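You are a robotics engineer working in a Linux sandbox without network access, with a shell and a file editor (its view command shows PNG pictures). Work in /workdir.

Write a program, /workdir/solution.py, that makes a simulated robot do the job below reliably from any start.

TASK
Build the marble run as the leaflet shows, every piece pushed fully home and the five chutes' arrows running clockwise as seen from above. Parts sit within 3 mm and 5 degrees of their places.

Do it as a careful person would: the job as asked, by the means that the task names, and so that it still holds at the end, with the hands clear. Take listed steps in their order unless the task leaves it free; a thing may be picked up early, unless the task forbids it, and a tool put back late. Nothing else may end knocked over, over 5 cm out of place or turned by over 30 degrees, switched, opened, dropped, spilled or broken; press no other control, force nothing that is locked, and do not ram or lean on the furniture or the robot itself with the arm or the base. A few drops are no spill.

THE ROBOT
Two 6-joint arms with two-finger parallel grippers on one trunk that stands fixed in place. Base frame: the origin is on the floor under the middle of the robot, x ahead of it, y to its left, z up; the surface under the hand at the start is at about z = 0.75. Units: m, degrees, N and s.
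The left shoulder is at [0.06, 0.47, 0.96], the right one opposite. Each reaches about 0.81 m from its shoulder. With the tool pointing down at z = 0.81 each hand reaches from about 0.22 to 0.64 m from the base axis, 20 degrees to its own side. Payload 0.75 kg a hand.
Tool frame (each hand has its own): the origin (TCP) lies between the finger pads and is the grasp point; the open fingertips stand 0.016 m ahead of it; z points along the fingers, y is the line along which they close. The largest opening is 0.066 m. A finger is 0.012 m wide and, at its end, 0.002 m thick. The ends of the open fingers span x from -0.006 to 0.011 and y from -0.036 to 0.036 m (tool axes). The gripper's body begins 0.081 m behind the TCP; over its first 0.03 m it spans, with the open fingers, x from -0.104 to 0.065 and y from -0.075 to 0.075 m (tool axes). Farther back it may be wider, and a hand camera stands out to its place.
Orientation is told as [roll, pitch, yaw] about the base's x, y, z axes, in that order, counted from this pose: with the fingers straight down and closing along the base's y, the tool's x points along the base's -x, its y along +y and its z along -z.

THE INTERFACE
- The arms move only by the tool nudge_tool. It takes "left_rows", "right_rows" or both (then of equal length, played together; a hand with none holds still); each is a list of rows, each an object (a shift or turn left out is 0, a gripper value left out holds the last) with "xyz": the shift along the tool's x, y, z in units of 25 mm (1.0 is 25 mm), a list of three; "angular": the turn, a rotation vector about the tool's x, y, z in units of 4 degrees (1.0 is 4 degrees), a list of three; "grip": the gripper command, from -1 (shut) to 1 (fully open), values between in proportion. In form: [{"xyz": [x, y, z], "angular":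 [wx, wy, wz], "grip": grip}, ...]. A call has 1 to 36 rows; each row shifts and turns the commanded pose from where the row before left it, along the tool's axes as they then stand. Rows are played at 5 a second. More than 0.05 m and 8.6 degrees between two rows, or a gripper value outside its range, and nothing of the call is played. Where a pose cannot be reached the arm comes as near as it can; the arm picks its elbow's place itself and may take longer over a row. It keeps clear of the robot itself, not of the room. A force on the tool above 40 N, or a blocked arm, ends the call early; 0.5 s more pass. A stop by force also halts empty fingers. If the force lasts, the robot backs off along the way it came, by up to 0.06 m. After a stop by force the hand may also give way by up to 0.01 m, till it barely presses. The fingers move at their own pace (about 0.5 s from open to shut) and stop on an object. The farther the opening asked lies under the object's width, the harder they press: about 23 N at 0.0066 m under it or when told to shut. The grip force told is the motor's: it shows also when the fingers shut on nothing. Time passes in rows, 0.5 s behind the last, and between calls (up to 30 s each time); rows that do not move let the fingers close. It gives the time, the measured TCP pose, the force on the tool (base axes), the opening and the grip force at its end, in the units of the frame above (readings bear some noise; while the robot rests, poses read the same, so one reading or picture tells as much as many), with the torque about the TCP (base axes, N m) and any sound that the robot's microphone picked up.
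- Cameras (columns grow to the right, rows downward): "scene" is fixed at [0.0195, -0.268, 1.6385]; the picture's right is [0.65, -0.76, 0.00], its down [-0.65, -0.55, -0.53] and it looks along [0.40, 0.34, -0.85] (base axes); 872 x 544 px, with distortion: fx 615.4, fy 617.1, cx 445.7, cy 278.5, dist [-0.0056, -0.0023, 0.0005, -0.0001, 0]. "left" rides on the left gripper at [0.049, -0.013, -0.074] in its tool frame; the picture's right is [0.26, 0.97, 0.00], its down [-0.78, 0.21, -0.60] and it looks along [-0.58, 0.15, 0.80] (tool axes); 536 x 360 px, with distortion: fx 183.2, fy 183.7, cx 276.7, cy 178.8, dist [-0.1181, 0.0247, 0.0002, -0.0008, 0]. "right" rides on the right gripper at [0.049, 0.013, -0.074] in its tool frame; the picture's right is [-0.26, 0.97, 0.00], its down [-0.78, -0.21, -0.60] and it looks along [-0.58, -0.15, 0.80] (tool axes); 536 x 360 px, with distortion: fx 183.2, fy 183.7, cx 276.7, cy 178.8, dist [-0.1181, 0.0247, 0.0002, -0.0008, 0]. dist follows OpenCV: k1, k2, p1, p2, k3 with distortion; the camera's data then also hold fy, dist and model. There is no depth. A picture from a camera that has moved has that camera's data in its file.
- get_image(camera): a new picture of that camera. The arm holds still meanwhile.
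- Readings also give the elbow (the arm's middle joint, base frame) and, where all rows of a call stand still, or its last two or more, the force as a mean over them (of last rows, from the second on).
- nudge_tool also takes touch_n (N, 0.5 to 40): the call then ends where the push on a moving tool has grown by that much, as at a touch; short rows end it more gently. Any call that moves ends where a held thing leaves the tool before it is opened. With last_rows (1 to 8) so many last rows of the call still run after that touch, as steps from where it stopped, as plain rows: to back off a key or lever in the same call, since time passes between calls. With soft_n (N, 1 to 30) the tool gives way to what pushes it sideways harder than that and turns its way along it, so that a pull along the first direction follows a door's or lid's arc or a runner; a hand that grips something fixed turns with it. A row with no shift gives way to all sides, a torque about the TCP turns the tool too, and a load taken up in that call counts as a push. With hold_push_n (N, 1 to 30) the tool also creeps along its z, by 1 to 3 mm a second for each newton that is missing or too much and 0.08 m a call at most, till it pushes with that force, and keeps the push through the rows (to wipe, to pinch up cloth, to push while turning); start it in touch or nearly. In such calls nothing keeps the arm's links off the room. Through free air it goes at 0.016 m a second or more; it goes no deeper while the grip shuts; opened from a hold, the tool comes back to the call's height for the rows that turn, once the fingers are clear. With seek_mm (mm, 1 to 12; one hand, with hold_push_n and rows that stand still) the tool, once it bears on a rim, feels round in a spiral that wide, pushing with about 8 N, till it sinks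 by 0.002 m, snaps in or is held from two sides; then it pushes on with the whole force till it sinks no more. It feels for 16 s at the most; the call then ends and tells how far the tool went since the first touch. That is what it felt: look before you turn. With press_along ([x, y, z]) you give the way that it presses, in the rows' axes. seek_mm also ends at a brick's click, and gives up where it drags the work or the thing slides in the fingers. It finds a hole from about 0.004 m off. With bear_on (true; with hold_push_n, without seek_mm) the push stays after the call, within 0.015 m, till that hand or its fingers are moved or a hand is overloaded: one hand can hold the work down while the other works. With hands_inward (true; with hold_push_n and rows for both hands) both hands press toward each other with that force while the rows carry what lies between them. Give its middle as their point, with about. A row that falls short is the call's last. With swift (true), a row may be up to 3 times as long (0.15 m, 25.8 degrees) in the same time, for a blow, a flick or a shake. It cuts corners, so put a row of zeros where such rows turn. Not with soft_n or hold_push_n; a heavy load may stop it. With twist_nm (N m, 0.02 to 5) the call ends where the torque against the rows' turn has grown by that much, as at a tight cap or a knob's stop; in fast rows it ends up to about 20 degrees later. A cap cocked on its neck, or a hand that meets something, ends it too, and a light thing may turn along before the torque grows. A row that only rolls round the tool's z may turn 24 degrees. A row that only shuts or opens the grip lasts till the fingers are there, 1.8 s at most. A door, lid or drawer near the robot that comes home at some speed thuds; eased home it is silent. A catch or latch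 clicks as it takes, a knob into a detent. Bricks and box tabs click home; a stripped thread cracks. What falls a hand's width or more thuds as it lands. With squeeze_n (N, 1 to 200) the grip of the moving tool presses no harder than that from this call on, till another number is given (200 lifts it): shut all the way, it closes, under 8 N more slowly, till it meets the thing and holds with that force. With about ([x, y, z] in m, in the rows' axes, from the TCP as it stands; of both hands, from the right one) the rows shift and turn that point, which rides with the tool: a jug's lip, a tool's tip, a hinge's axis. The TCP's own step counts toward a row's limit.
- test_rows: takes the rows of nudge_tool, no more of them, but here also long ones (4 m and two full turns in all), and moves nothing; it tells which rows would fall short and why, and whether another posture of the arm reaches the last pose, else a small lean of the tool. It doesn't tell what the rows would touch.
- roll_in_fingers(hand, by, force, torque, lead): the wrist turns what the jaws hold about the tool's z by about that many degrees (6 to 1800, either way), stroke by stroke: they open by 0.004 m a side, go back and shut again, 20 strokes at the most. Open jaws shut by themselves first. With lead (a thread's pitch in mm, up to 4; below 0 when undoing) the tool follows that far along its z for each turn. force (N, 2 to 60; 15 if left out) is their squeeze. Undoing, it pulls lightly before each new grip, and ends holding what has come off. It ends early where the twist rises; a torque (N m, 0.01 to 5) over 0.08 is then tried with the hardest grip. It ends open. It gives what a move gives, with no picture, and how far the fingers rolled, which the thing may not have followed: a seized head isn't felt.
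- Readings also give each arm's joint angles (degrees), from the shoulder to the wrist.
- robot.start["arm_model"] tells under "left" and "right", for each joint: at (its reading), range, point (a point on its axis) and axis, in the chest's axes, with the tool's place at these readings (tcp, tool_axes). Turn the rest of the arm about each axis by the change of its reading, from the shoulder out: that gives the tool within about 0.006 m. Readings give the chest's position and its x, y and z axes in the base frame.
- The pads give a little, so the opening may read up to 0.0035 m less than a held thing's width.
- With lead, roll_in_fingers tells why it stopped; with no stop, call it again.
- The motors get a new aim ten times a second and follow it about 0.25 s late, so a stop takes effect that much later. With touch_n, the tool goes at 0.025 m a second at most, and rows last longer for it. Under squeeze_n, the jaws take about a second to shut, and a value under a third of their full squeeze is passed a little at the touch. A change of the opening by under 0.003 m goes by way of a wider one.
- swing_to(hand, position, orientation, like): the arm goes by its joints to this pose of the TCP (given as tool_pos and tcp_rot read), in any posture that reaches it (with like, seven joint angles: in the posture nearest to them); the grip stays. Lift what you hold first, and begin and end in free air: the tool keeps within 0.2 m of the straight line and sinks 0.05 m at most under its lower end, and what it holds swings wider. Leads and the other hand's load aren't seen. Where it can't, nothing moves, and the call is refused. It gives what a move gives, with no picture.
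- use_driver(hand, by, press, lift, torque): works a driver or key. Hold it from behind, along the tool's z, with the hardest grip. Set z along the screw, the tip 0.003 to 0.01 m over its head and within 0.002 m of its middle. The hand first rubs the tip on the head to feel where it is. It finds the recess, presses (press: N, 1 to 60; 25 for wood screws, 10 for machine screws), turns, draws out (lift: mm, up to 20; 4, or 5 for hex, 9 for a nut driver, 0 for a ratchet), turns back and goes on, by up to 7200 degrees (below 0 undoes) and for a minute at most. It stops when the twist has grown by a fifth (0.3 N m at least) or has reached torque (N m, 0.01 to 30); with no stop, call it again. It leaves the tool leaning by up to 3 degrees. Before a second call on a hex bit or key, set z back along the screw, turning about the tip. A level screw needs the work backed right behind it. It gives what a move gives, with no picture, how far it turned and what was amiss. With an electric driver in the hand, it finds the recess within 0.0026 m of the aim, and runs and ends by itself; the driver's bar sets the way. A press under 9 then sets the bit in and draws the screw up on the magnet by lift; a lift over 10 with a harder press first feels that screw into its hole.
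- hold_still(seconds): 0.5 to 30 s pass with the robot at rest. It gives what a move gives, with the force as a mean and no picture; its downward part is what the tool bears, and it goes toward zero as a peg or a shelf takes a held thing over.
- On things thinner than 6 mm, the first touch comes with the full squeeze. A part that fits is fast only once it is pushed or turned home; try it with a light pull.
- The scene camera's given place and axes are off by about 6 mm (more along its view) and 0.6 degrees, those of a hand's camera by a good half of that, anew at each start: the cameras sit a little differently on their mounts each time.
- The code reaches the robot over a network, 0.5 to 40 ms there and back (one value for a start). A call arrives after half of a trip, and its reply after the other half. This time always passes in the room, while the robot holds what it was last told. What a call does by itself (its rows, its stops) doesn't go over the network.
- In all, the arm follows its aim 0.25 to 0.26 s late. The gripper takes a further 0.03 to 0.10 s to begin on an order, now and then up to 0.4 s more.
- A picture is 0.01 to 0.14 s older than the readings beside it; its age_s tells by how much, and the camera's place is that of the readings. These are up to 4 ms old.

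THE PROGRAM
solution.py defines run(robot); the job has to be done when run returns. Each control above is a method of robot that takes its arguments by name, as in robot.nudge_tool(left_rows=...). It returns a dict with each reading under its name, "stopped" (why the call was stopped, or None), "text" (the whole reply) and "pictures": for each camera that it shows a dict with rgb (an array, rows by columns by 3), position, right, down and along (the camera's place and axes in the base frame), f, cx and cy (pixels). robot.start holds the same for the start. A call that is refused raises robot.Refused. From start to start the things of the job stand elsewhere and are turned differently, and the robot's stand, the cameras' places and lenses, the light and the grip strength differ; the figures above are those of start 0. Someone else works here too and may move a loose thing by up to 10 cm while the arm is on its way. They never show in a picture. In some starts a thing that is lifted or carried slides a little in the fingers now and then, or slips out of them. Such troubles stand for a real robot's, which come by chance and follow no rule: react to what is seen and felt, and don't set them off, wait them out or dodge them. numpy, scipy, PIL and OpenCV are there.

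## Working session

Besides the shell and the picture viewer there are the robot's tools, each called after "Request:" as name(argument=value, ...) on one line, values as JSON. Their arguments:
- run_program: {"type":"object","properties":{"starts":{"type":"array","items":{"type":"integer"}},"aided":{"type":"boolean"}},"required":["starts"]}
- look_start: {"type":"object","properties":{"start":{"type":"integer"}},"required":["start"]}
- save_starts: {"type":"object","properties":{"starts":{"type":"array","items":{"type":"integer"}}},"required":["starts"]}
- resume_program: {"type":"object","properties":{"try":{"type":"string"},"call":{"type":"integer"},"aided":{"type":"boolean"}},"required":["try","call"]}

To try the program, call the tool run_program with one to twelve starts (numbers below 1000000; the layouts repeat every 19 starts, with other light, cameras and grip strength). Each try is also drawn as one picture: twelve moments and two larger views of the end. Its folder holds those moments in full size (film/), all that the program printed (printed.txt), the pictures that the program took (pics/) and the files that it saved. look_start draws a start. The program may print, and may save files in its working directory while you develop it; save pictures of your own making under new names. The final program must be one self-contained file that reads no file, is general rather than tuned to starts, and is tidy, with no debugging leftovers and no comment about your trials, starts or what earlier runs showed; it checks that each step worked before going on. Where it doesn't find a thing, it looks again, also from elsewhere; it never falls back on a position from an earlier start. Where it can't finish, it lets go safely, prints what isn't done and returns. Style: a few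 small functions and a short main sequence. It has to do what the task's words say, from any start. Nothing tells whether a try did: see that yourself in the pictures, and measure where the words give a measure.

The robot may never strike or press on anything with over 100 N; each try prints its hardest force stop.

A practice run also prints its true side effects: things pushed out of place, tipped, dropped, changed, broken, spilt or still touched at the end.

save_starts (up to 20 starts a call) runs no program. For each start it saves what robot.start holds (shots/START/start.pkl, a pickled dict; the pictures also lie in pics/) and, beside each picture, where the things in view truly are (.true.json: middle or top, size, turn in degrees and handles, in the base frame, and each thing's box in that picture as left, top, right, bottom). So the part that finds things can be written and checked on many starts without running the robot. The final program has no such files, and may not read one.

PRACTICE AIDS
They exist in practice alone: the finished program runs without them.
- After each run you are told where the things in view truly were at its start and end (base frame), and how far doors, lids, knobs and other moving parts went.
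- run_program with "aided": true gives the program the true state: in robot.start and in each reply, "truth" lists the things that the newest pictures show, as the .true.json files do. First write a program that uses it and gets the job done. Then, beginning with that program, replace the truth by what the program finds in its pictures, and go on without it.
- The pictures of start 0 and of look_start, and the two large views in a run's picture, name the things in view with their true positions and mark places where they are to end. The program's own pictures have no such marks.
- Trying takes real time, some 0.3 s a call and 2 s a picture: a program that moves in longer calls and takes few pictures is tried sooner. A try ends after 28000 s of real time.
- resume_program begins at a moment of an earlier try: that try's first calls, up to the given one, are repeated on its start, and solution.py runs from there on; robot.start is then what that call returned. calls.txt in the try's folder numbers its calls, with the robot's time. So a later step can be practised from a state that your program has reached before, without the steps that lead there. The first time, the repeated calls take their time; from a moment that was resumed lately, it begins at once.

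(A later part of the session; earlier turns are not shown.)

```bash
cd /workdir; ls; wc -l src/*.py; cat build.py; cat src/p1_geometry.py src/p2_shapes.py
```

```text
__pycache__
build.py
cal1.pkl
cal1.py
cal2.py
cal3.py
cc.py
close.pkl
col.py
core.py
d1.txt
d2.txt
det.py
dv.py
fing.pkl
fing.py
fing2.py
fing3.py
fit0.py
fit1.py
fr.py
fr2.py
g1.py
g2.py
hy.py
hy2.py
hy3.py
kin.py
pics
runs
shots
solution.py
src
start0
tr.py
util.py
v
x1.py
x2.py
x3.py
x4.py
xdev.py
   79 src/p1_geometry.py
  221 src/p2_shapes.py
  182 src/p3_vision.py
  212 src/p4_arm.py
   75 src/p5_survey.py
  107 src/p6_pieces.py
   59 src/p7_scene.py
  935 total
import sys,glob,re
parts=sorted(glob.glob('/workdir/src/p*.py'))
text='\n\n'.join(open(p).read().rstrip('\n')+'\n' for p in parts)
open('/workdir/core.py','w').write(text+"\n\ndef note(*a,**k):\n    if VERBOSE: print(*a)\nVERBOSE=[]\n")
if len(sys.argv)>1:
    if sys.argv[1]=='final': text=re.sub(r'^ *note\(.*\n','',text,flags=re.M)
    else: text+=''.join('\n\n'+open(a).read() for a in sys.argv[1:])
    open('/workdir/solution.py','w').write(text)
"""Builds the marble run of the leaflet with two arms.

Each arm first calibrates itself against the base plate and its board. The
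pieces are then found with the hand cameras and, in the leaflet's order, picked
up, set over their sockets by sight, pushed home and checked.
"""
import functools
import itertools
from collections import namedtuple

import cv2
import numpy as np
from scipy.spatial import ConvexHull

MM = 1e-3
DEG = np.pi / 180
X, Y, Z = np.eye(3)


# ------------------------------------------------------------------ geometry

def unit(v):
    return v / np.maximum(np.linalg.norm(v, axis=-1, keepdims=True), 1e-12)


def rotation(vector):
    return cv2.Rodrigues(np.asarray(vector, float))[0]


def rotation_vector(matrix):
    return cv2.Rodrigues(np.ascontiguousarray(matrix))[0].ravel()


def frame(axes=np.eye(3), origin=(0, 0, 0)):
    pose = np.eye(4)
    pose[:3, :3], pose[:3, 3] = axes, origin
    return pose


def inverse(pose):
    return frame(pose[:3, :3].T, -pose[:3, 3] @ pose[:3, :3])


def apply(pose, points):
    return np.asarray(points) @ pose[:3, :3].T + pose[:3, 3]


def shifted(pose, by):
    return frame(pose[:3, :3], pose[:3, 3] + by)


def twist(motion, centre):
    """The rigid motion that shifts `centre` by motion[:3] and turns about it by motion[3:]."""
    turn = rotation(motion[3:])
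    return frame(turn, centre - turn @ centre + motion[:3])


def gap(goal, pose, centre):
    """The twist about `centre` that takes `pose` to `goal`."""
    change = goal @ inverse(pose)
    return np.r_[apply(change, centre) - centre, rotation_vector(change[:3, :3])]


def spread(shift_mm, turn_deg):
    """The covariance of a twist, from its standard deviations."""
    return np.diag(np.r_[np.ones(3) * shift_mm * MM, np.ones(3) * turn_deg * DEG] ** 2)


def angle_between(a, b):
    return np.arccos(np.clip(unit(a) @ unit(b), -1, 1))


def heading(vector):
    return np.arctan2(vector[1], vector[0])


def tool_axes(azimuth, tilt, bank=0.0):
    """Fingers down, then banked sideways, tilted forward and turned to face `azimuth`."""
    return rotation(azimuth * Z) @ rotation(-tilt * Y) @ rotation(bank * X) @ np.diag([-1.0, 1, -1])
# -------------------------------------------------------------------- shapes

FACES = 18


class Shape:
    """Convex solids and visible edges of a thing. Built in mm, held in m.

    A piece has its spigots at `posts` along x, is held at one of its `holds`
    (x, height, radius) and can lie on a table rolled about x by one of its `rests`.
    """

    def __init__(self, middle=(0, 0, 22), posts=(0,), holds=(), rests=()):
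        self.middle = np.array(middle) * MM
        self.posts = np.outer(posts, X) * MM
        self.holds, self.rests = np.array(holds) * MM, np.array(rests) * DEG
        self.round = len(posts) == 1
        self.solids = np.zeros((0, FACES, 4))
        self.edges = np.zeros((0, 4, 3))
        self.skin, self.core = np.zeros((2, 0, 3))
        self.cones, self.parts = [], []

    def add_edges(self, points, tangents, face_a=Z, face_b=-Z):
        """An edge shows where just one of its two faces looks at the camera."""
        rows = np.stack(np.broadcast_arrays(points * MM, tangents, face_a, face_b), 1)
        self.edges = np.vstack([self.edges, rows])
        return self

    def _add_solid(self, planes, skin):
        planes = np.resize(planes, (FACES, 4)) * [1, 1, 1, MM]
        self.solids = np.vstack([self.solids, planes[None]])
        self.skin = np.vstack([self.skin, skin * MM])
        self.parts.append(len(self.skin))
        self.core = np.vstack([self.core, (0.7 * skin + 0.3 * skin.mean(0)) * MM])
        return self

    def line(self, a, b, step=3):
        points = stations(a, b, step)
        return self.add_edges((points[1:] + points[:-1]) / 2, unit(points[1] - points[0]))

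    def polygon(self, corners, step=3):
        for a, b in zip(corners, [*corners[1:], corners[0]]):
            self.line(a, b, step)
        return self

    def ring(self, centre, radius):
        out = circle(int(2 * radius))
        return self.add_edges(centre + radius * out, np.cross(Z, out))

    def block(self, corners):
        corners = np.array(corners, float)
        hull = ConvexHull(corners)
        pairs = {tuple(sorted(p)) for s in hull.simplices for p in itertools.combinations(s, 2)}
        skin = np.vstack([stations(corners[a], corners[b], 12) for a, b in pairs])
        return self._add_solid(np.unique(hull.equations.round(5), axis=0), np.unique(skin, axis=0))

    def box(self, xs, ys, zs):
        return self.block(list(itertools.product(xs, ys, zs)))

    def lathe(self, x, profile):
        """A solid of revolution; the profile lists (radius, height) from the foot up."""
        profile = np.array([(0, profile[0][1]), *profile, (0, profile[-1][1])], float)
        normals = unit(np.diff(profile, axis=0))[:, ::-1] * [1, -1]
        for (r, z), a, b in zip(profile[1:], normals, normals[1:]):
            if a[0] * b[1] > a[1] * b[0]:
                out = circle(int(2 * r) + 1)
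                self.add_edges([x, 0, z] + r * out, np.cross(Z, out),
                                a[0] * out + a[1] * Z, b[0] * out + b[1] * Z)
        out = circle(FACES - 2)
        for (r0, z0), (r1, z1), n in zip(profile, profile[1:], normals):
            if z1 > z0:
                side, low, high = n[0] * out + n[1] * Z, [x, 0, z0] + r0 * out, [x, 0, z1] + r1 * out
                planes = np.vstack([np.c_[side, -(side * low).sum(1)], [0, 0, 1, -z1], [0, 0, -1, z0]])
                self._add_solid(planes, np.vstack([low, high]))
                self.cones.append(np.array([x, r0, z0, r1, z1]) * MM)
        return self

    def outline(self, eye):
        """Points and tangents of the edges and contours that face `eye`."""
        points, tangents, face_a, face_b = self.edges.transpose(1, 0, 2)
        sight = eye - points
        shown = (sight * face_a).sum(1) * (sight * face_b).sum(1) < 0
        points, tangents = [points[shown]], [tangents[shown]]
        for x, r0, z0, r1, z1 in self.cones:
            ratio = (r0 + (r1 - r0) * (eye[2] - z0) / (z1 - z0)) / (np.hypot(eye[0] - x, eye[1]) + 1e-9)
            for side in (-1, 1) if abs(ratio) < 0.97 else ():
                angle = heading(eye - x * X) + side * np.arccos(ratio)
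                out = np.array([np.cos(angle), np.sin(angle), 0])
                limb = stations([x, 0, z0] + r0 * out, [x, 0, z1] + r1 * out, 3 * MM)
                points.append((limb[1:] + limb[:-1]) / 2)
                tangents.append(unit(np.diff(limb, axis=0)))
        return np.vstack(points), np.vstack(tangents)


def circle(count):
    angles = np.arange(count) * 2 * np.pi / count
    return np.stack([np.cos(angles), np.sin(angles), 0 * angles], 1)


def stations(a, b, step):
    return np.linspace(a, b, int(np.ceil(np.linalg.norm(np.subtract(b, a)) / step)) + 1)


class Body:
    """A shape at a pose."""

    def __init__(self, shape, pose, kind=None):
        self.shape, self.pose, self.kind = shape, pose, kind

    def at(self, pose):
        return Body(self.shape, pose, self.kind)

    @property
    def centre(self):
        return apply(self.pose, self.shape.middle)

    @property
    def axis(self):
        return self.pose[:3, 2]

    @property
    def solids(self):
        return self.shape.solids @ inverse(self.pose)

    @property
    def skin(self):
        return apply(self.pose, self.shape.skin)

    @property
    def posts(self):
        return apply(self.pose, self.shape.posts)


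SPIGOT = [(13.2, 0.3), (13.2, 8), (16, 8)]


def add_column(shape, x):
    return shape.lathe(x, SPIGOT + [(16, 44)]).ring((x, 0, 44), 13.55)


def add_trough(shape, xs, floors, tops):
    ends = list(zip(xs, floors, tops))
    for side in (-1, 1):
        for level, face in ((1, -Z), (2, Z)):
            a, b = [np.array([end[0], side * 11, end[level]], float) for end in ends]
            shape.add_edges(stations(a, b, 3)[1:-1], unit(b - a), side * Y, face)
        shape.block([(x, side * y, z) for x, *zs in ends for y in (8.8, 11) for z in zs])
    return shape.block([(x, y, floor + z) for x, floor, _ in ends for y in (-11, 11) for z in (0, 2.2)])


def chute_shape():
    shape = Shape(posts=(-50, 50), holds=[(x, z, 16) for z in (28, 37) for x in (-50, 50)], rests=(0, 90, -90, 180))
    half_arrow = [(-21.5, 2.4), (9, 2.4), (9, 6.7)]
    arrow = half_arrow + [(21.5, 0)] + [(x, -y) for x, y in half_arrow[::-1]]
    shape.polygon([(x, y, 14.6 - 0.072 * x) for x, y in arrow], 2)
    return add_trough(add_column(add_column(shape, -50), 50), (-38, 38), (15, 9.5), (27, 21.6))


def dish_shape():
    shape = Shape(middle=(41, 0, 18), posts=(0, 70.7), holds=[(0, 28, 16), (0, 37, 16)], rests=(0, 90, -90, 180))
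    shape.lathe(70.7, SPIGOT[:2] + [(27, 8), (27, 24)]).ring((70.7, 0, 24), 24.5)
    return add_trough(add_column(shape, 0), (12, 46), (14.5, 10.5), (28.7, 23.2))


def funnel_shape():
    shape = Shape(middle=(0, 0, 27), holds=[(0, 38, 28)], rests=(0, 67, 180))
    return shape.lathe(0, SPIGOT + [(16, 20), (28, 34.2), (28, 44)]).ring((0, 0, 44), 26)


def spire_shape():
    return Shape(middle=(0, 0, 16), holds=[(0, 17.5, 16)], rests=(0, 90, 117)).lathe(0, SPIGOT + [(16, 18), (2, 44)])


def rectangle(xs, ys, z):
    return [(xs[i], ys[j], z) for i, j in ((0, 0), (0, 1), (1, 1), (1, 0))]


def add_board(shape):
    xs, ys = (-190, 100), (-340, 340)
    return shape.box(xs, ys, (-6, -0.4)).polygon(rectangle(xs, ys, -0.4), 6)


def plate_shape():
    sides = np.array([-77.8, 77.8])
    shape = Shape(middle=(0, 0, 16)).box(sides, sides, (0, 15.6))
    for x, y in [(0, 0), *itertools.product((-50, 50), repeat=2)]:
        shape.ring((x, y, 15.3), 13.5)
    return shape.polygon(rectangle(sides, sides, 15.6)).polygon(rectangle(sides, sides, 0.6), 6)


def mirrored(points, opening):
    """The points of one finger, for both fingers."""
    return [(np.array(points) + opening / MM / 2 * Y) * [1, side, 1] for side in (-1, 1)]


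@functools.cache
def finger_shape(opening):
    tip = [(x, y, 15.3) for x in (-1.5, 8.7) for y in (0, 2)]
    root = [(x, y, -45) for x in (-22, 21) for y in (6, 25)]
    knuckle = [(x, y, z) for x, z in ((23, -42), (26, -50), (19, -62), (19, -81), (-19, -81), (-26, -56), (-22, -45))
               for y in (6, 29)]
    shape = Shape()
    for corners in mirrored(tip + root, opening) + mirrored(knuckle, opening):
        shape.block(corners)
    return shape


def finger_outline(opening):
    """The fingers' contour as their own camera sees it."""
    shape = Shape(middle=(0, 0, -10))
    contour = [(19.1, 22.2, -36), (9.2, 0.9, 13), (8.1, 0.1, 15), (-1.3, -0.15, 14.3), (-24, 6.3, -50)]
    for back, outer, near, far, inner in mirrored(contour, opening):
        shape.line(back, outer, 2).line(near, far, 1).line(far, inner, 2)
    return shape


CHUTES = ("blue", "red", "yellow", "purple", "orange")
SHAPES = dict.fromkeys(CHUTES, chute_shape()) | {
    "dish": dish_shape(), "funnel": funnel_shape(), "spire": spire_shape(),
    "tube": add_column(Shape(holds=[(0, 28, 16), (0, 37, 16)], rests=(0, 90, 180)), 0),
}
```

```bash
cd /workdir; cat src/p3_vision.py src/p4_arm.py
```

```text
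# -------------------------------------------------------------------- vision

# Ranges of hue (degrees), saturation and brightness (the board's is 1).
COLOURS = {
    "board": (115, 165, 0.2, 0.7, 0.2, 9),
    "wood": (22, 38, 0.36, 0.66, 0.95, 9),
    "red": (-11, 11, 0.5, 1, 0.15, 9),
    "orange": (12, 32, 0.66, 1, 0.25, 9),
    "yellow": (35, 64, 0.56, 1, 0.25, 9),
    "dish": (168, 198, 0.42, 1, 0.2, 9),
    "blue": (205, 232, 0.42, 1, 0.25, 9),
    "purple": (255, 302, 0.3, 1, 0.25, 9),
    "funnel": (315, 347, 0.35, 1, 0.3, 9),
    "tube": (-12, 348, 0, 0.15, 0.72, 9),
    "spire": (-12, 348, 0, 0.22, 0, 0.58),
}
BOARD_RGB = np.array([0.66, 1.0, 0.79], np.float32)

Fit = namedtuple("Fit", "body information share count")


def hidden(points, eye, solids):
    """Which points lie behind one of the convex solids, as seen from `eye`."""
    normals = solids[..., :3].astype(np.float32)
    start = (solids[..., :3] @ eye + solids[..., 3] + 0.55 * MM).astype(np.float32)[..., None]
    rate = normals @ (points - eye).T.astype(np.float32)
    with np.errstate(divide="ignore", invalid="ignore"):
        crossing = -start / rate
    enter = np.where(rate < 0, crossing, 0).max(1)
    leave = np.where(rate >= 0, crossing, 1).min(1)
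    return (np.maximum(enter, 0) < np.minimum(leave, 1)).any(0)


class View:
    """A picture, the pose of its camera and the pixels that the fingers cover."""

    def __init__(self, picture, pose, fingers):
        self.picture, self.pose = picture, pose
        rgb = cv2.GaussianBlur(picture["rgb"].astype(np.float32) / 255, (0, 0), 0.6)
        self.lab = cv2.cvtColor(rgb, cv2.COLOR_RGB2Lab)
        self.labels = self._classify(rgb)
        self.covered = self.silhouette([fingers] if fingers else [], 7)
        cv2.rectangle(self.covered, (0, 0), self.covered.shape[::-1], 1, 7)
        self.directions = self._edge_directions()

    @staticmethod
    def _classify(rgb):
        hue, saturation, value = cv2.split(cv2.cvtColor(rgb, cv2.COLOR_RGB2HSV))
        board = (hue > 115) & (hue < 168) & (saturation > 0.2) & (saturation < 0.5) & (value > 0.15)
        reference = np.median(rgb[board], 0) if board.sum() > 500 else BOARD_RGB / 2
        hue, saturation, value = cv2.split(cv2.cvtColor(rgb * (BOARD_RGB / reference), cv2.COLOR_RGB2HSV))
        hue = (hue + 12) % 360 - 12
        labels = np.zeros(hue.shape, np.uint8)
        for label, (h0, h1, s0, s1, v0, v1) in enumerate(COLOURS.values(), 1):
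            labels[(hue >= h0) & (hue <= h1) & (saturation >= s0) & (saturation <= s1)
                   & (value >= v0) & (value <= v1)] = label
        return labels

    def _edge_directions(self):
        dx, dy = cv2.Sobel(self.lab, -1, 1, 0) / 8, cv2.Sobel(self.lab, -1, 0, 1) / 8
        xx, xy, yy = (cv2.transform(a * b, np.ones((1, 3))) for a, b in ((dx, dx), (dx, dy), (dy, dy)))
        weight = 1000.0 * (1 - self.covered) / (xx + yy + 6)
        return np.dstack([(xx - yy) * weight, 2 * xy * weight]).astype(np.int16)

    def silhouette(self, bodies, border=3):
        mask = np.zeros(self.labels.shape, np.uint8)
        for body in bodies:
            for corners in np.split(body.skin, body.shape.parts[:-1]):
                corners = corners[(corners - self.eye) @ self.pose[:3, 2] > 4 * MM]
                if len(corners):
                    hull = cv2.convexHull(self.pixels(corners).clip(-3000, 3000).round().astype(np.int32))
                    cv2.polylines(cv2.fillConvexPoly(mask, hull, 1), [hull], True, 1, border)
        return mask

    @property
    def eye(self):
        return self.pose[:3, 3]

    def mask(self, colour):
        return (self.labels == list(COLOURS).index(colour) + 1).astype(np.float32)

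    def pixels(self, points):
        p = self.picture
        local = (points - self.eye) @ self.pose[:3, :3]
        depth = np.maximum(local[..., 2], 1e-4)
        x, y = local[..., 0] / depth, local[..., 1] / depth
        k1, k2, p1, p2, k3 = p.get("dist", np.zeros(5))
        r2 = np.minimum(x * x + y * y, 6)
        gain = 1 + r2 * (k1 + r2 * (k2 + r2 * k3)) + 2 * np.clip(p1 * y + p2 * x, -0.1, 0.1)
        return np.stack([p["f"] * (x * gain + p2 * r2) + p["cx"],
                         p.get("fy", p["f"]) * (y * gain + p1 * r2) + p["cy"]], -1)

    @staticmethod
    def sample(image, pixels, outside=0, how=cv2.INTER_LINEAR):
        return cv2.remap(image, pixels.clip(-9, 9999).astype(np.float32), None, how, borderValue=outside)

    def shows(self, points, obstacles):
        """Which points are in the picture, clear of the fingers and of the obstacles."""
        if not len(points):
            return np.zeros(0, bool)
        shown = self.sample(self.covered, self.pixels(points)[None], 1, cv2.INTER_NEAREST)[0] == 0
        if obstacles and shown.any():
            shown[shown] = ~hidden(points[shown], self.eye, np.vstack([b.solids for b in obstacles]))
        return shown

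    def edges(self, body, others):
        """The visible edge points of a body: pixels, normals, pixel motion per twist, weights."""
        points, tangents = body.shape.outline(apply(inverse(body.pose), self.eye))
        points, tangents = apply(body.pose, points), tangents @ body.pose[:3, :3].T
        shown = self.shows(points, [body, *others])
        points, tangents = points[shown], tangents[shown]
        pixels = self.pixels(points)
        slope = np.stack([(self.pixels(points + 1e-5 * e) - pixels) * 1e5 for e in (X, Y, Z)], 2)
        along = (slope @ tangents[..., None])[..., 0]
        motion = np.concatenate([slope, np.cross((points - body.centre)[:, None], slope)], 2)
        return pixels, unit(along)[:, ::-1] * [1, -1], motion, np.minimum(np.linalg.norm(along, axis=1) * MM, 1)

    def nearest_edges(self, pixels, normals, reach):
        """How far along each normal the picture has an edge, and how clear that is."""
        steps = np.arange(-reach - 1, reach + 1.01, 0.5)
        profile = self.sample(self.lab, pixels[:, None] + steps[:, None] * normals[:, None], how=cv2.INTER_LANCZOS4)
        slope = np.linalg.norm(profile[:, 2:] - profile[:, :-2], axis=2)
        before, here, after, steps = slope[:, :-2], slope[:, 1:-1], slope[:, 2:], steps[2:-2]
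        merit = np.where((here >= before) & (here > after), np.sqrt(here) * np.exp(-0.5 * (steps / reach) ** 2), 0)
        best = np.arange(len(pixels)), merit.argmax(1)
        a, b, c = before[best], here[best], after[best]
        offset = steps[best[1]] + np.clip(0.25 * (a - c) / np.minimum(a - 2 * b + c, -1e-6), -0.5, 0.5)
        direction = unit(self.sample(self.directions, (pixels + offset[:, None] * normals)[None])[0].astype(float))
        aligned = (direction * doubled(normals)).sum(1) > 0.6
        return offset, (merit[best] > 0) * aligned * b * b / (b * b + 3)


def doubled(normals):
    """Directions with their angle doubled, so that opposite ones are alike."""
    return np.stack([normals[:, 0] ** 2 - normals[:, 1] ** 2, 2 * normals[:, 0] * normals[:, 1]], 1)


def search_pose(views, body, doubt, others=(), tries=900):
    """Moves a body, within the covariance `doubt`, to where the pictures' edges match it best."""
    random = np.random.default_rng(0)
    root = np.linalg.cholesky(doubt + 1e-14 * np.eye(6))
    sights = [(view, view.edges(body, others)) for view in views]
    sights = [(view, [a[::len(a) // 150 + 1] for a in edges]) for view, edges in sights if len(edges[0])]
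    total = sum(edges[3].sum() for _, edges in sights)
    best = np.zeros((1, 6))
    for blur, width in ((2.5, 1.2), (2.0, 0.45), (1.3, 0.18), (0.8, 0.07)):
        guesses = np.vstack([best, best[random.integers(len(best), size=tries)] + random.normal(0, width, (tries, 6))])
        score = -0.002 * (guesses ** 2).sum(1)
        for view, (pixels, normals, motion, weights) in sights:
            moved = pixels + (guesses @ root.T @ motion.reshape(-1, 6).T).reshape(len(guesses), -1, 2)
            found = view.sample(cv2.GaussianBlur(view.directions, (0, 0), blur), moved)
            score += found.reshape(len(guesses), -1) @ (doubled(normals) * weights[:, None]).ravel() / total / 1000
        best = guesses[np.argsort(-score)[:12]]
    return body.at(twist(root @ best[0], body.centre) @ body.pose)


def refine_pose(views, body, doubt, others=(), reaches=(3, 2, 1.5, 1.5), prior=None):
    """Fits a body's edges to the pictures; `share` tells how many of them were found."""
    prior = body.pose if prior is None else prior
    stiffness = np.linalg.inv(doubt + 1e-14 * np.eye(6))
    for reach in reaches:
        rows = []
        for view in views:
            pixels, normals, motion, weights = view.edges(body, others)
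            if len(pixels):
                rows.append(np.c_[(motion * normals[..., None]).sum(1), *view.nearest_edges(pixels, normals, reach), weights])
        if not rows:
            return Fit(body, np.zeros((6, 6)), 0.0, 0.0)
        rows = np.vstack(rows)
        slopes, (offsets, clarity, weights) = rows[:, :6], rows[:, 6:].T
        pull, step = stiffness @ gap(prior, body.pose, body.centre), np.zeros(6)
        for _ in range(4):
            trust = weights * clarity / (1 + ((offsets - slopes @ step) / (0.3 * reach)) ** 2)
            information = slopes.T @ (slopes * trust[:, None])
            step = np.linalg.solve(information + stiffness, slopes.T @ (trust * offsets) + pull)
        body = body.at(twist(step, body.centre) @ body.pose)
    found = (abs(offsets - slopes @ step) < 0.9) & (clarity > 0.25)
    return Fit(body, information, weights @ found / weights.sum(), weights.sum())


def locate(views, body, doubt, others=()):
    return refine_pose(views, search_pose(views, body, doubt, others), doubt, others, prior=body.pose)
# ---------------------------------------------------------------------- arms

UPPER_ARM, FOREARM, HAND, ELBOW_SET = 0.30585, 0.30, 0.1997, 11.23 * DEG
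JOINT_LOW = np.array([-170, -95, 24, -150, 11, -168]) * DEG
JOINT_HIGH = np.array([170, 68, 165, 150, 120, 168]) * DEG
STIFFNESS = np.array([90, 280, 270, 30, 130, 30])
WIDE = 66 * MM
# Unknowns of an arm: joint offsets, its foot's twist, its camera's twist.
CALIBRATION_SPREAD = np.r_[np.array([0.5, 0.5, 0.5, 3.5, 1.8, 0.8]) * DEG,
                           np.array([20, 20, 4]) * MM, np.array([0.5, 0.5, 3]) * DEG,
                           np.array([4, 4, 5]) * MM, np.array([0.4, 0.4, 0.4]) * DEG]


class Stopped(Exception):
    """The robot ended a move early."""


class Arm:
    """One arm. Poses are true ones: readings corrected by the calibration."""

    def __init__(self, robot, name):
        self.robot, self.name = robot, name
        self.side = 1 if name == "left" else -1
        self.shoulder = np.array([0.06, 0.47 * self.side, 0.96])
        along, right = np.array([-0.5767, 0.1528 * self.side, 0.8025]), np.array([0.2561 * self.side, 0.9667, 0])
        self.nominal_mount = frame(unit(np.array([right, np.cross(along, right), along])).T,
                                   [0.0487, -0.013 * self.side, -0.0742])
        self.sightings = []
        self.covariance = np.diag(CALIBRATION_SPREAD ** 2)
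        self._set_errors(np.zeros(18))
        self._read(robot.start)
        self.aim, self.direction, self.trim = None, np.ones(6), np.zeros((2, 6))

    # Kinematics

    def chain(self, q):
        """The tool's nominal pose, and the twist of the tool for a turn of each joint."""
        upper = rotation(q[0] * Z) @ rotation((q[1] + ELBOW_SET) * Y)
        fore = upper @ rotation((q[2] - ELBOW_SET) * Y) @ rotation(q[3] * Z)
        tool = fore @ rotation(q[4] * Y) @ rotation(q[5] * Z)
        elbow = self.shoulder + UPPER_ARM * upper[:, 2]
        wrist = elbow + FOREARM * fore[:, 2]
        tip = wrist + HAND * tool[:, 2]
        axes = np.array([Z, upper[:, 1], upper[:, 1], fore[:, 2], fore[:, 1], tool[:, 2]])
        levers = tip - np.array([self.shoulder, self.shoulder, elbow, wrist, wrist, wrist])
        return frame(tool, tip), np.c_[np.cross(axes, levers), axes]

    def tool_at(self, q):
        return self.foot @ self.chain(q + self.errors[:6])[0]

    def joints_for(self, poses):
        """The joint readings for one pose or for many; nan where out of reach."""
        poses = inverse(self.foot) @ poses
        x, y, z = (poses[..., :3, 3] - HAND * poses[..., :3, 2] - self.shoulder).T
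        with np.errstate(invalid="ignore"):
            bend = np.arccos((x * x + y * y + z * z - UPPER_ARM ** 2 - FOREARM ** 2) / (2 * UPPER_ARM * FOREARM))
        waist = np.arctan2(y, x)
        lean = np.arctan2(np.hypot(x, y), z) - np.arctan2(FOREARM * np.sin(bend), UPPER_ARM + FOREARM * np.cos(bend))
        across = np.stack([-np.sin(waist), np.cos(waist), 0 * x], -1)
        along = np.stack([np.cos(waist) * np.sin(lean + bend), np.sin(waist) * np.sin(lean + bend), np.cos(lean + bend)], -1)
        m = np.stack([np.cross(across, along), across, along], -2) @ poses[..., :3, :3]
        return np.stack([waist, lean - ELBOW_SET, bend + ELBOW_SET, np.arctan2(m[..., 1, 2], m[..., 0, 2]),
                         np.arccos(m[..., 2, 2].clip(-1, 1)), np.arctan2(m[..., 2, 1], -m[..., 2, 0])], -1) - self.errors[:6]

    def leeway(self, poses):
        """The smallest distance of a joint from its limits; negative where out of reach."""
        q = self.joints_for(poses)
        return np.nan_to_num(np.minimum(q - JOINT_LOW, JOINT_HIGH - q).min(-1), nan=-1)

    @property
    def pose(self):
        return self.tool_at(self.q)

    # Calibration

    def _set_errors(self, errors):
        self.errors = errors
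        self.foot = twist(errors[6:12], self.shoulder)
        self.mount = twist(errors[12:], self.nominal_mount[:3, 3]) @ self.nominal_mount

    def camera_at(self, q):
        """The camera's pose; without q, its pose on the tool."""
        return self.mount if q is None else self.tool_at(q) @ self.mount

    def _sensitivity(self, q, centre):
        errors, camera, columns = self.errors, self.camera_at(q), []
        for change in np.eye(18) * 1e-3:
            self._set_errors(errors + change)
            columns.append(gap(self.camera_at(q), camera, centre) * 1e3)
        self._set_errors(errors)
        return np.array(columns).T

    def sight(self, view, q, body, floor):
        """Finds a body of known place in a view, and corrects the calibration by it."""
        view.pose, slopes = self.camera_at(q), self._sensitivity(q, body.centre)
        doubt = slopes @ self.covariance @ slopes.T + 4 * floor
        fit = refine_pose([view], locate([view], body, doubt).body, spread(30, 10), reaches=(5, 3, 2, 1.5, 1.5))
        if fit.share < 0.6 or fit.count < 60:
            return False
        noise = np.linalg.inv(fit.information + np.eye(6)) + floor
        self.sightings.append((q, body, inverse(view.pose) @ fit.body.pose, np.linalg.inv(noise)))
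        for _ in range(2):
            normal = np.diag(CALIBRATION_SPREAD ** -2.0)
            pull = -normal @ self.errors
            for q, body, seen, information in self.sightings:
                slopes, miss = self._sensitivity(q, body.centre), gap(body.pose, self.camera_at(q) @ seen, body.centre)
                normal, pull = normal + slopes.T @ information @ slopes, pull + slopes.T @ information @ miss
            self.covariance = np.linalg.inv(normal)
            self._set_errors(self.errors + self.covariance @ pull)
        return True

    # Readings

    def _read(self, reply):
        roll, pitch, yaw = np.array(reply[self.name + "_tcp_rot"]) * DEG
        pose = frame(tool_axes(yaw, -pitch, roll), reply[self.name + "_tool_pos"])
        q = np.delete(reply[self.name + "_joint angles"], 2) * DEG * [-self.side, 1, 1, -self.side, 1, -self.side]
        rough, twists = self.chain(q)
        slopes = twists * np.repeat([15, 1], 3)
        miss = gap(pose, rough, rough[:3, 3]) * np.repeat([15, 1], 3)
        self.q = q + np.linalg.solve(slopes @ slopes.T + np.eye(6), slopes @ miss)
        self.opening = reply[self.name + "_gripper_width"]
        self.force = np.array(reply.get(self.name + "_mean force", reply[self.name + "_wrist_force"]))
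        self.reply = reply

    def picture(self):
        return self.robot.get_image(camera=self.name)["pictures"][self.name]

    def view_of(self, picture, q):
        return View(picture, self.camera_at(q), Body(finger_shape(round(self.opening, 3)), self.tool_at(q)))

    def look(self):
        return self.view_of(self.picture(), self.q)

    # Motion

    def lead(self, q, direction):
        """How far the command has to lead each joint, against its weight and friction."""
        pose, twists = self.chain(q)
        shoulder, elbow = -twists[1, 2], -twists[2, 2]
        overhang = pose[:2, 2] @ [np.cos(q[0]), np.sin(q[0])] * HAND
        elbow_load = 10.0 * (elbow - overhang) + 2.7 * overhang
        shoulder_load = elbow_load + 17.6 * (shoulder - elbow)
        sag = np.array([0, -0.178 * shoulder_load, -0.17 * elbow_load, 0, -overhang, 0])
        friction = np.array([0.13, 0.15 + 0.107 * shoulder_load, 0.28, 0.08, 0.15, 0.1])
        return (sag + friction * direction) * DEG + np.where(direction > 0, *self.trim)

    def swing(self, q):
        """Goes to a posture in free air; this also makes the commanded pose known."""
        self.aim = q + self.lead(q, 0)
        pose = self.chain(self.aim)[0]
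        axes = pose[:3, :3] * [-1, 1, -1]
        angles = np.array([np.arctan2(axes[2, 1], axes[2, 2]), -np.arcsin(axes[2, 0]), heading(axes[:, 0])]) / DEG
        like = np.insert(self.aim / DEG * [-self.side, 1, 1, -self.side, 1, -self.side], 2, 0)
        self._read(self.robot.swing_to(hand=self.name, position=pose[:3, 3].tolist(),
                                       orientation=angles.tolist(), like=like.tolist()))

    def command(self, aims, opening=None, **options):
        """Plays commanded postures, one a row unless they are too far apart."""
        pairs = list(zip([self.aim, *aims], aims))
        strides = [np.linalg.norm(((b - a) @ self.chain(b)[1]).reshape(2, 3), axis=1) / [0.035, 6 * DEG] for a, b in pairs]
        aims = [q for (a, b), stride in zip(pairs, strides) for q in np.linspace(a, b, int(stride.max()) + 2)[1:]]
        for start in range(0, len(aims), 36):
            poses = [self.chain(q)[0] for q in [self.aim, *aims[start:start + 36]]]
            steps = [inverse(a) @ b for a, b in zip(poses, poses[1:])]
            rows = [{"xyz": (s[:3, 3] / 0.025).tolist(), "angular": (rotation_vector(s[:3, :3]) / DEG / 4).tolist()}
                    for s in steps]
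            if opening is not None:
                rows[0]["grip"] = float(np.clip(2 * opening / WIDE - 1, -1, 1))
            self._read(self.robot.nudge_tool(**{self.name + "_rows": rows}, **options))
            self.aim = aims[start + len(rows) - 1]
            if self.reply["stopped"]:
                raise Stopped(self.reply["stopped"])

    def aims_for(self, postures, force=(0, 0, 0)):
        """Commands that move through the postures while the tool pushes with the force."""
        aims, last = [], self.q
        for q in postures:
            moves = abs(q - last) > 0.04 * DEG
            self.direction, last = np.where(moves, np.sign(q - last), self.direction), np.where(moves, q, last)
            aims.append(q + self.lead(q, self.direction) + self.chain(q)[1][:, :3] @ force / STIFFNESS)
        return aims

    def path(self, goals, pace):
        """Postures along straight lines through the goals; pace 1 is the fastest."""
        poses = [self.pose]
        for goal in goals:
            start = poses[-1]
            motion = gap(goal, start, start[:3, 3])
            rows = int(max(np.linalg.norm(motion[:3]) / 0.022, np.linalg.norm(motion[3:]) / (4.3 * DEG)) / pace) + 1
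            shares = np.arange(1, rows + 1) / rows
            shares -= 0.3 * np.sin(2 * np.pi * shares) / (2 * np.pi)
            poses += [twist(motion * share, start[:3, 3]) @ start for share in shares]
        return self.joints_for(np.array(poses[1:]))

    def move(self, *goals, pace=1.0, opening=None, **options):
        postures = self.path(goals, pace)
        self.command(self.aims_for(postures), opening, **options)
        self.trim += 0.5 * np.array([self.direction > 0, self.direction < 0]) * (postures[-1] - self.q)
        self.trim = self.trim.clip(-0.6 * DEG, 0.6 * DEG)

    def settle(self, goal, tolerance=0.4 * MM, tries=5):
        """Corrects the tool's pose until the readings agree with the goal."""
        for _ in range(tries):
            miss = gap(goal, self.pose, goal[:3, 3])
            if max(np.linalg.norm(miss[:3]), 0.08 * np.linalg.norm(miss[3:])) < tolerance:
                return True
            self.move(goal, pace=0.15)
        return False

    def grip(self, opening, **options):
        self.command([self.aim] * 2, opening, **options)
```

```bash
cd /workdir; cat src/p5_survey.py src/p6_pieces.py src/p7_scene.py
```

```text
# -------------------------------------------------------------------- survey

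BOARD_TOP, DESK_TOP = 0.756, 0.750
# Tool poses for looking, about the base plate: x, y toward the arm, z, azimuth toward the arm, tilt.
SURVEY_POSES = [(-0.19, 0.30, 0.19, 0, -8), (-0.19, 0.12, 0.19, -15, -5), (-0.08, 0.16, 0.19, 5, -3),
                (-0.09, 0.32, 0.19, 25, -8), (0.03, 0.28, 0.19, 0, 0), (0.03, 0.22, 0.2, -100, 5)]
PLATE_POSES = [(-0.01, 0.12, 0.13, -85, 20), (-0.08, 0.08, 0.12, -45, 25), (-0.12, 0.03, 0.15, -5, 25),
               (-0.05, 0.06, 0.27, -50, 10)]


def within_reach(arm, pose):
    """The pose, drawn toward the shoulder as far as needed."""
    for _ in range(40):
        if arm.leeway(pose) > 6 * DEG:
            break
        pose = shifted(pose, unit((arm.shoulder - pose[:3, 3]) * [1, 1, 0]) * 0.008)
    return pose


def looking_pose(arm, plate, x, y, z, azimuth, tilt):
    return within_reach(arm, plate @ frame(tool_axes(arm.side * azimuth * DEG, tilt * DEG), (x, arm.side * y, z)))


def rest_pose(arm):
    return frame(tool_axes(-arm.side * 20 * DEG, 10 * DEG), (0.34, arm.side * 0.38, 1.0))


def ground_grid(xs, ys, z, cell):
    x, y = np.meshgrid(np.arange(*xs, cell), np.arange(*ys, cell), indexing="ij")
    return np.stack([x, y, np.full_like(x, z)], -1)


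def find_plate(view):
    """The rough pose of the wooden plate, from its colours; None if it isn't in full view."""
    grid = ground_grid((0.25, 0.85), (-0.45, 0.45), BOARD_TOP + 0.016, 2 * MM)
    wood, red, board = (view.sample(view.mask(c), view.pixels(grid)) for c in ("wood", "red", "board"))
    score = cv2.blur(wood + red / 2, (78, 78)) * (1.6 * cv2.blur(board, (100, 100)) - cv2.blur(board, (78, 78))).clip(0, 0.3)
    centre = grid.reshape(-1, 3)[score.argmax()]
    near = np.linalg.norm(grid - centre, axis=2) < 0.115
    tab = (red > 0.5) & (np.linalg.norm(grid - centre, axis=2) < 0.085)
    if score.max() < 0.17 or tab.sum() < 100:
        return None
    face = cv2.morphologyEx((((wood > 0.5) & near) | tab).astype(np.uint8), cv2.MORPH_OPEN, np.ones((3, 3)))
    (x, y), size, angle = cv2.minAreaRect(grid[face > 0][:, :2].astype(np.float32))
    if not 0.135 < min(size) <= max(size) < 0.19:
        return None
    quarters = np.round((heading(centre - grid[tab].mean(0)) / DEG - angle) / 90)
    return frame(rotation((angle + 90 * quarters) * DEG * Z), (x, y, BOARD_TOP))


def seek_plate(arms):
    for (x, y), arm in itertools.product([(0.44, 0.18), (0.5, 0.25), (0.36, 0.1), (0.56, 0.3)], arms):
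        arm.move(within_reach(arm, frame(tool_axes(-arm.side * 60 * DEG, 0), (x, arm.side * y, 1.08))))
        plate = find_plate(arm.look())
        arm.move(rest_pose(arm))
        if plate is not None:
            return plate
    return None


def calibrate(arm, stand):
    """Learns the arm's errors from pictures of the stand and of its own fingers; returns these views."""
    shots = []
    for spot in PLATE_POSES[::-1] + SURVEY_POSES[::-1]:
        arm.move(looking_pose(arm, stand.pose, *spot))
        shots.append((arm.picture(), arm.q))
    arm.move(rest_pose(arm))
    blend = View(dict(shots[0][0], rgb=np.mean([p["rgb"] for p, _ in shots], 0)), arm.mount, None)
    fingers = arm.sight(blend, None, Body(finger_outline(arm.opening), np.eye(4)), spread(0.3, 0.3))
    for _ in range(2):
        used = [id(s[0]) for s in arm.sightings]
        for picture, q in shots:
            if id(q) not in used:
                arm.sight(arm.view_of(picture, q), q, stand, spread(0.25, 0.06))
    return [arm.view_of(*shot) for shot in shots] if fingers and len(arm.sightings) > 5 else None
# ------------------------------------------------------------ finding pieces

CELL = 4 * MM


def colour_share(views, body, others):
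    """How much of the body, where it is in view, shows its colour."""
    points, hits = apply(body.pose, body.shape.core[::2]), [np.zeros(1)]
    for view in views:
        hits.append(view.sample(view.mask(body.kind), view.pixels(points)[None])[0][view.shows(points, others)])
    return np.concatenate(hits).mean()


def colour_votes(views, grid, known):
    """For each colour and grid point, the share of the views that show that colour there."""
    votes = np.zeros((len(COLOURS) + 1, *grid.shape[:2]), np.float32)
    for view in views:
        blocked = view.covered | view.silhouette(known)
        labels = view.sample(np.where(blocked, 255, view.labels), view.pixels(grid), 255, cv2.INTER_NEAREST)
        nearness = (0.25 / np.linalg.norm(grid - view.eye, axis=2)).clip(0, 1) ** 3
        votes += (labels == np.arange(len(votes))[:, None, None]) * nearness
    ground = votes[:3].sum(0)
    return {kind: own / (0.7 * (own + ground) + 0.3 * votes.sum(0) + 0.3) for kind, own in zip(COLOURS, votes[1:])}


def colour_patches(votes, grid, shape, count):
    """The centres and long directions of the strongest patches in a map of votes."""
    size = (np.ptp(shape.skin[:, 0]) / 2 + 4 * MM) * (1 if shape.round else 1.3)
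    votes = ((votes - 0.3) / 0.4).clip(0, 1)
    for _ in range(count):
        strength = cv2.GaussianBlur(votes, (0, 0), size / CELL / 2.5)
        if strength.max() < 0.03:
            return
        centre = grid.reshape(-1, 3)[strength.argmax()]
        for _ in range(3):
            near = np.linalg.norm(grid - centre, axis=2) < size + CELL
            centre = np.average(grid[near], 0, votes[near])
        yield centre, heading(np.linalg.eigh(np.cov(grid[near].T, aweights=votes[near], ddof=0))[1][:, 2])
        votes[near] = 0


def resting_poses(shape, centre, yaw):
    """The ways in which a piece may stand or lie around a centre."""
    for roll in shape.rests:
        turns = 2 if not shape.round else 12 if abs(np.sin(roll)) > 0.1 else 1
        for turn in np.arange(turns) * 2 * np.pi / turns:
            axes = rotation((yaw + turn) * Z) @ rotation(roll * X)
            yield frame(axes, centre - axes @ shape.middle)


def doubt_about(body, shift_mm, turn_deg):
    """A covariance for a body's pose, without the spin that a round piece doesn't show."""
    doubt = spread(shift_mm, turn_deg)
    if body.kind and body.shape.round:
        doubt[3:, 3:] -= np.outer(body.axis, body.axis) * (turn_deg * DEG) ** 2 * 0.9999
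    return doubt


def best_views(views, centre, others, count=5):
    points = centre + 14 * MM * circle(8)
    worth = [view.shows(points, others).mean() / np.linalg.norm(view.eye - centre) for view in views]
    return [views[i] for i in np.argsort(worth)[::-1][:count] if worth[i] > 1]


def identify(views, kind, centre, yaw, others):
    """The best fitting pose of a piece near a centre, and how well it fits (0 to 1)."""
    views, shape = best_views(views, centre, others), SHAPES[kind]
    guesses = [Body(shape, pose, kind) for pose in resting_poses(shape, centre, yaw)]
    fits = [locate(views, body, doubt_about(body, 5, 6), others) for body in guesses[:len(shape.posts)]]
    if max(fit.share for fit in fits) < 0.82:
        rough = [refine_pose(views[:4], body, doubt_about(body, 6, 10), reaches=(7, 5, 3, 2)) for body in guesses]
        rough.sort(key=lambda fit: -fit.share)
        fits += [locate(views, fit.body, doubt_about(fit.body, 4, 6), others) for fit in rough[:3]]
    best = max(fits, key=lambda fit: fit.share + 0.03 * fit.body.axis[2])
    note("    identify", [(round(f.share, 2), round(f.body.axis[2], 1)) for f in fits])
    return best.body, best.share * min(1, 0.3 + colour_share(views, best.body, others)) * (best.count > 40)


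def find_pieces(views, wanted, scene):
    """Looks for the wanted kinds of pieces around the board; returns those that it finds."""
    grid = apply(scene.board.pose, ground_grid((-0.32, 0.23), (-0.52, 0.52), 16 * MM, CELL))
    clear = Heights(scene.fixtures).at(grid) < grid[..., 2]
    known, found = scene.built + scene.loose, []
    votes = colour_votes(views, grid, known + [scene.leaflet])
    for kind in sorted(set(wanted), key=list(SHAPES).index):
        count, candidates = wanted.count(kind), []
        for centre, yaw in colour_patches(votes[kind] * clear, grid, SHAPES[kind], count + 4):
            sure = [body for body, quality in candidates if quality > 0.68]
            if len(sure) < count:
                others = nearby(known + found + sure, centre) + [scene.plate]
                candidates = distinct(candidates + [identify(views, kind, centre, yaw, others)], known + found)
                note("find", kind, centre / MM, [round(c[1], 2) for c in candidates])
        found += [body for body, quality in candidates[:count] if quality > 0.5]
    return found


def distinct(candidates, known):
    """The candidates, best first, without those that take the place of another."""
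    kept = []
    for body, quality in sorted(candidates, key=lambda candidate: -candidate[1]):
        if not nearby(known + [other for other, _ in kept], body.centre, 24 * MM):
            kept.append((body, quality))
    return kept


def nearby(bodies, point, distance=0.15):
    return [body for body in bodies if np.linalg.norm(body.centre - point) < distance]
# --------------------------------------------------------------------- scene

class Heights:
    """A map of how high things stand. All that lies above it is free."""

    ORIGIN, STEP, SIZE = np.array([-0.2, -0.9]), 2 * MM, np.array([620, 900])

    def __init__(self, bodies):
        self.maps = {0: np.full(self.SIZE, DESK_TOP, np.float32)}
        for body in bodies:
            window, tops = self.footprint(body)
            np.maximum(self.maps[0][window], tops, out=self.maps[0][window])

    @classmethod
    def cells(cls, points):
        return ((points[..., :2] - cls.ORIGIN) / cls.STEP + 0.5).astype(int).clip(0, cls.SIZE - 1)

    @classmethod
    @functools.lru_cache(200)
    def footprint(cls, body):
        cells = cls.cells(body.skin)
        window = tuple(slice(low, high + 1) for low, high in zip(cells.min(0), cells.max(0)))
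        xy, tops = np.moveaxis(np.mgrid[window], 0, -1) * cls.STEP + cls.ORIGIN, 0
        for planes in body.solids:
            rises = planes[:, 2] + 1e-9
            levels = -(xy @ planes[:, :2].T + planes[:, 3] - 0.3 * MM) / rises
            top = levels[..., rises > 0].min(-1)
            tops = np.maximum(tops, np.where(top >= levels[..., rises < 0].max(-1), top, 0))
        return window, tops.astype(np.float32)

    def at(self, points, margin_mm=0):
        """The height of what stands within the margin of each point."""
        if margin_mm not in self.maps:
            self.maps[margin_mm] = cv2.dilate(self.maps[0], cv2.getStructuringElement(cv2.MORPH_ELLIPSE, (margin_mm + 1,) * 2))
        cells = self.cells(points)
        return self.maps[margin_mm][cells[..., 0], cells[..., 1]]

    def clearance(self, points):
        """The free distance, up to 16 mm, around each cloud of points."""
        free = [np.maximum((points[..., 2] - self.at(points, margin)).min(-1), inner * MM)
                for inner, margin in itertools.pairwise((0, 2, 4, 6, 10, 16))]
        return np.minimum(np.min(free, 0), 16 * MM)


class Scene:
    """Where the plate, the pieces and the things around them are."""

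    def __init__(self, plate):
        self.plate, self.board = Body(plate_shape(), plate), Body(add_board(Shape()), plate)
        leaflet = Shape().block([(x, y, z) for x, z in ((109, -6), (109, 6), (290, 262), (307, 262), (307, -6))
                                 for y in (-355, 53)])
        desk_things = Shape().box((180, 330), (50, 500), (-6, 22)).box((30, 330), (-600, -370), (-6, 18))
        trunk = Shape().box((-180, 180), (-600, 600), (700, 840))
        self.leaflet = Body(leaflet, plate)
        self.fixtures = [self.leaflet, Body(desk_things, plate), Body(trunk, np.eye(4))]
        self.loose, self.built = [], []

    def heights(self, bodies):
        return Heights(bodies)
```

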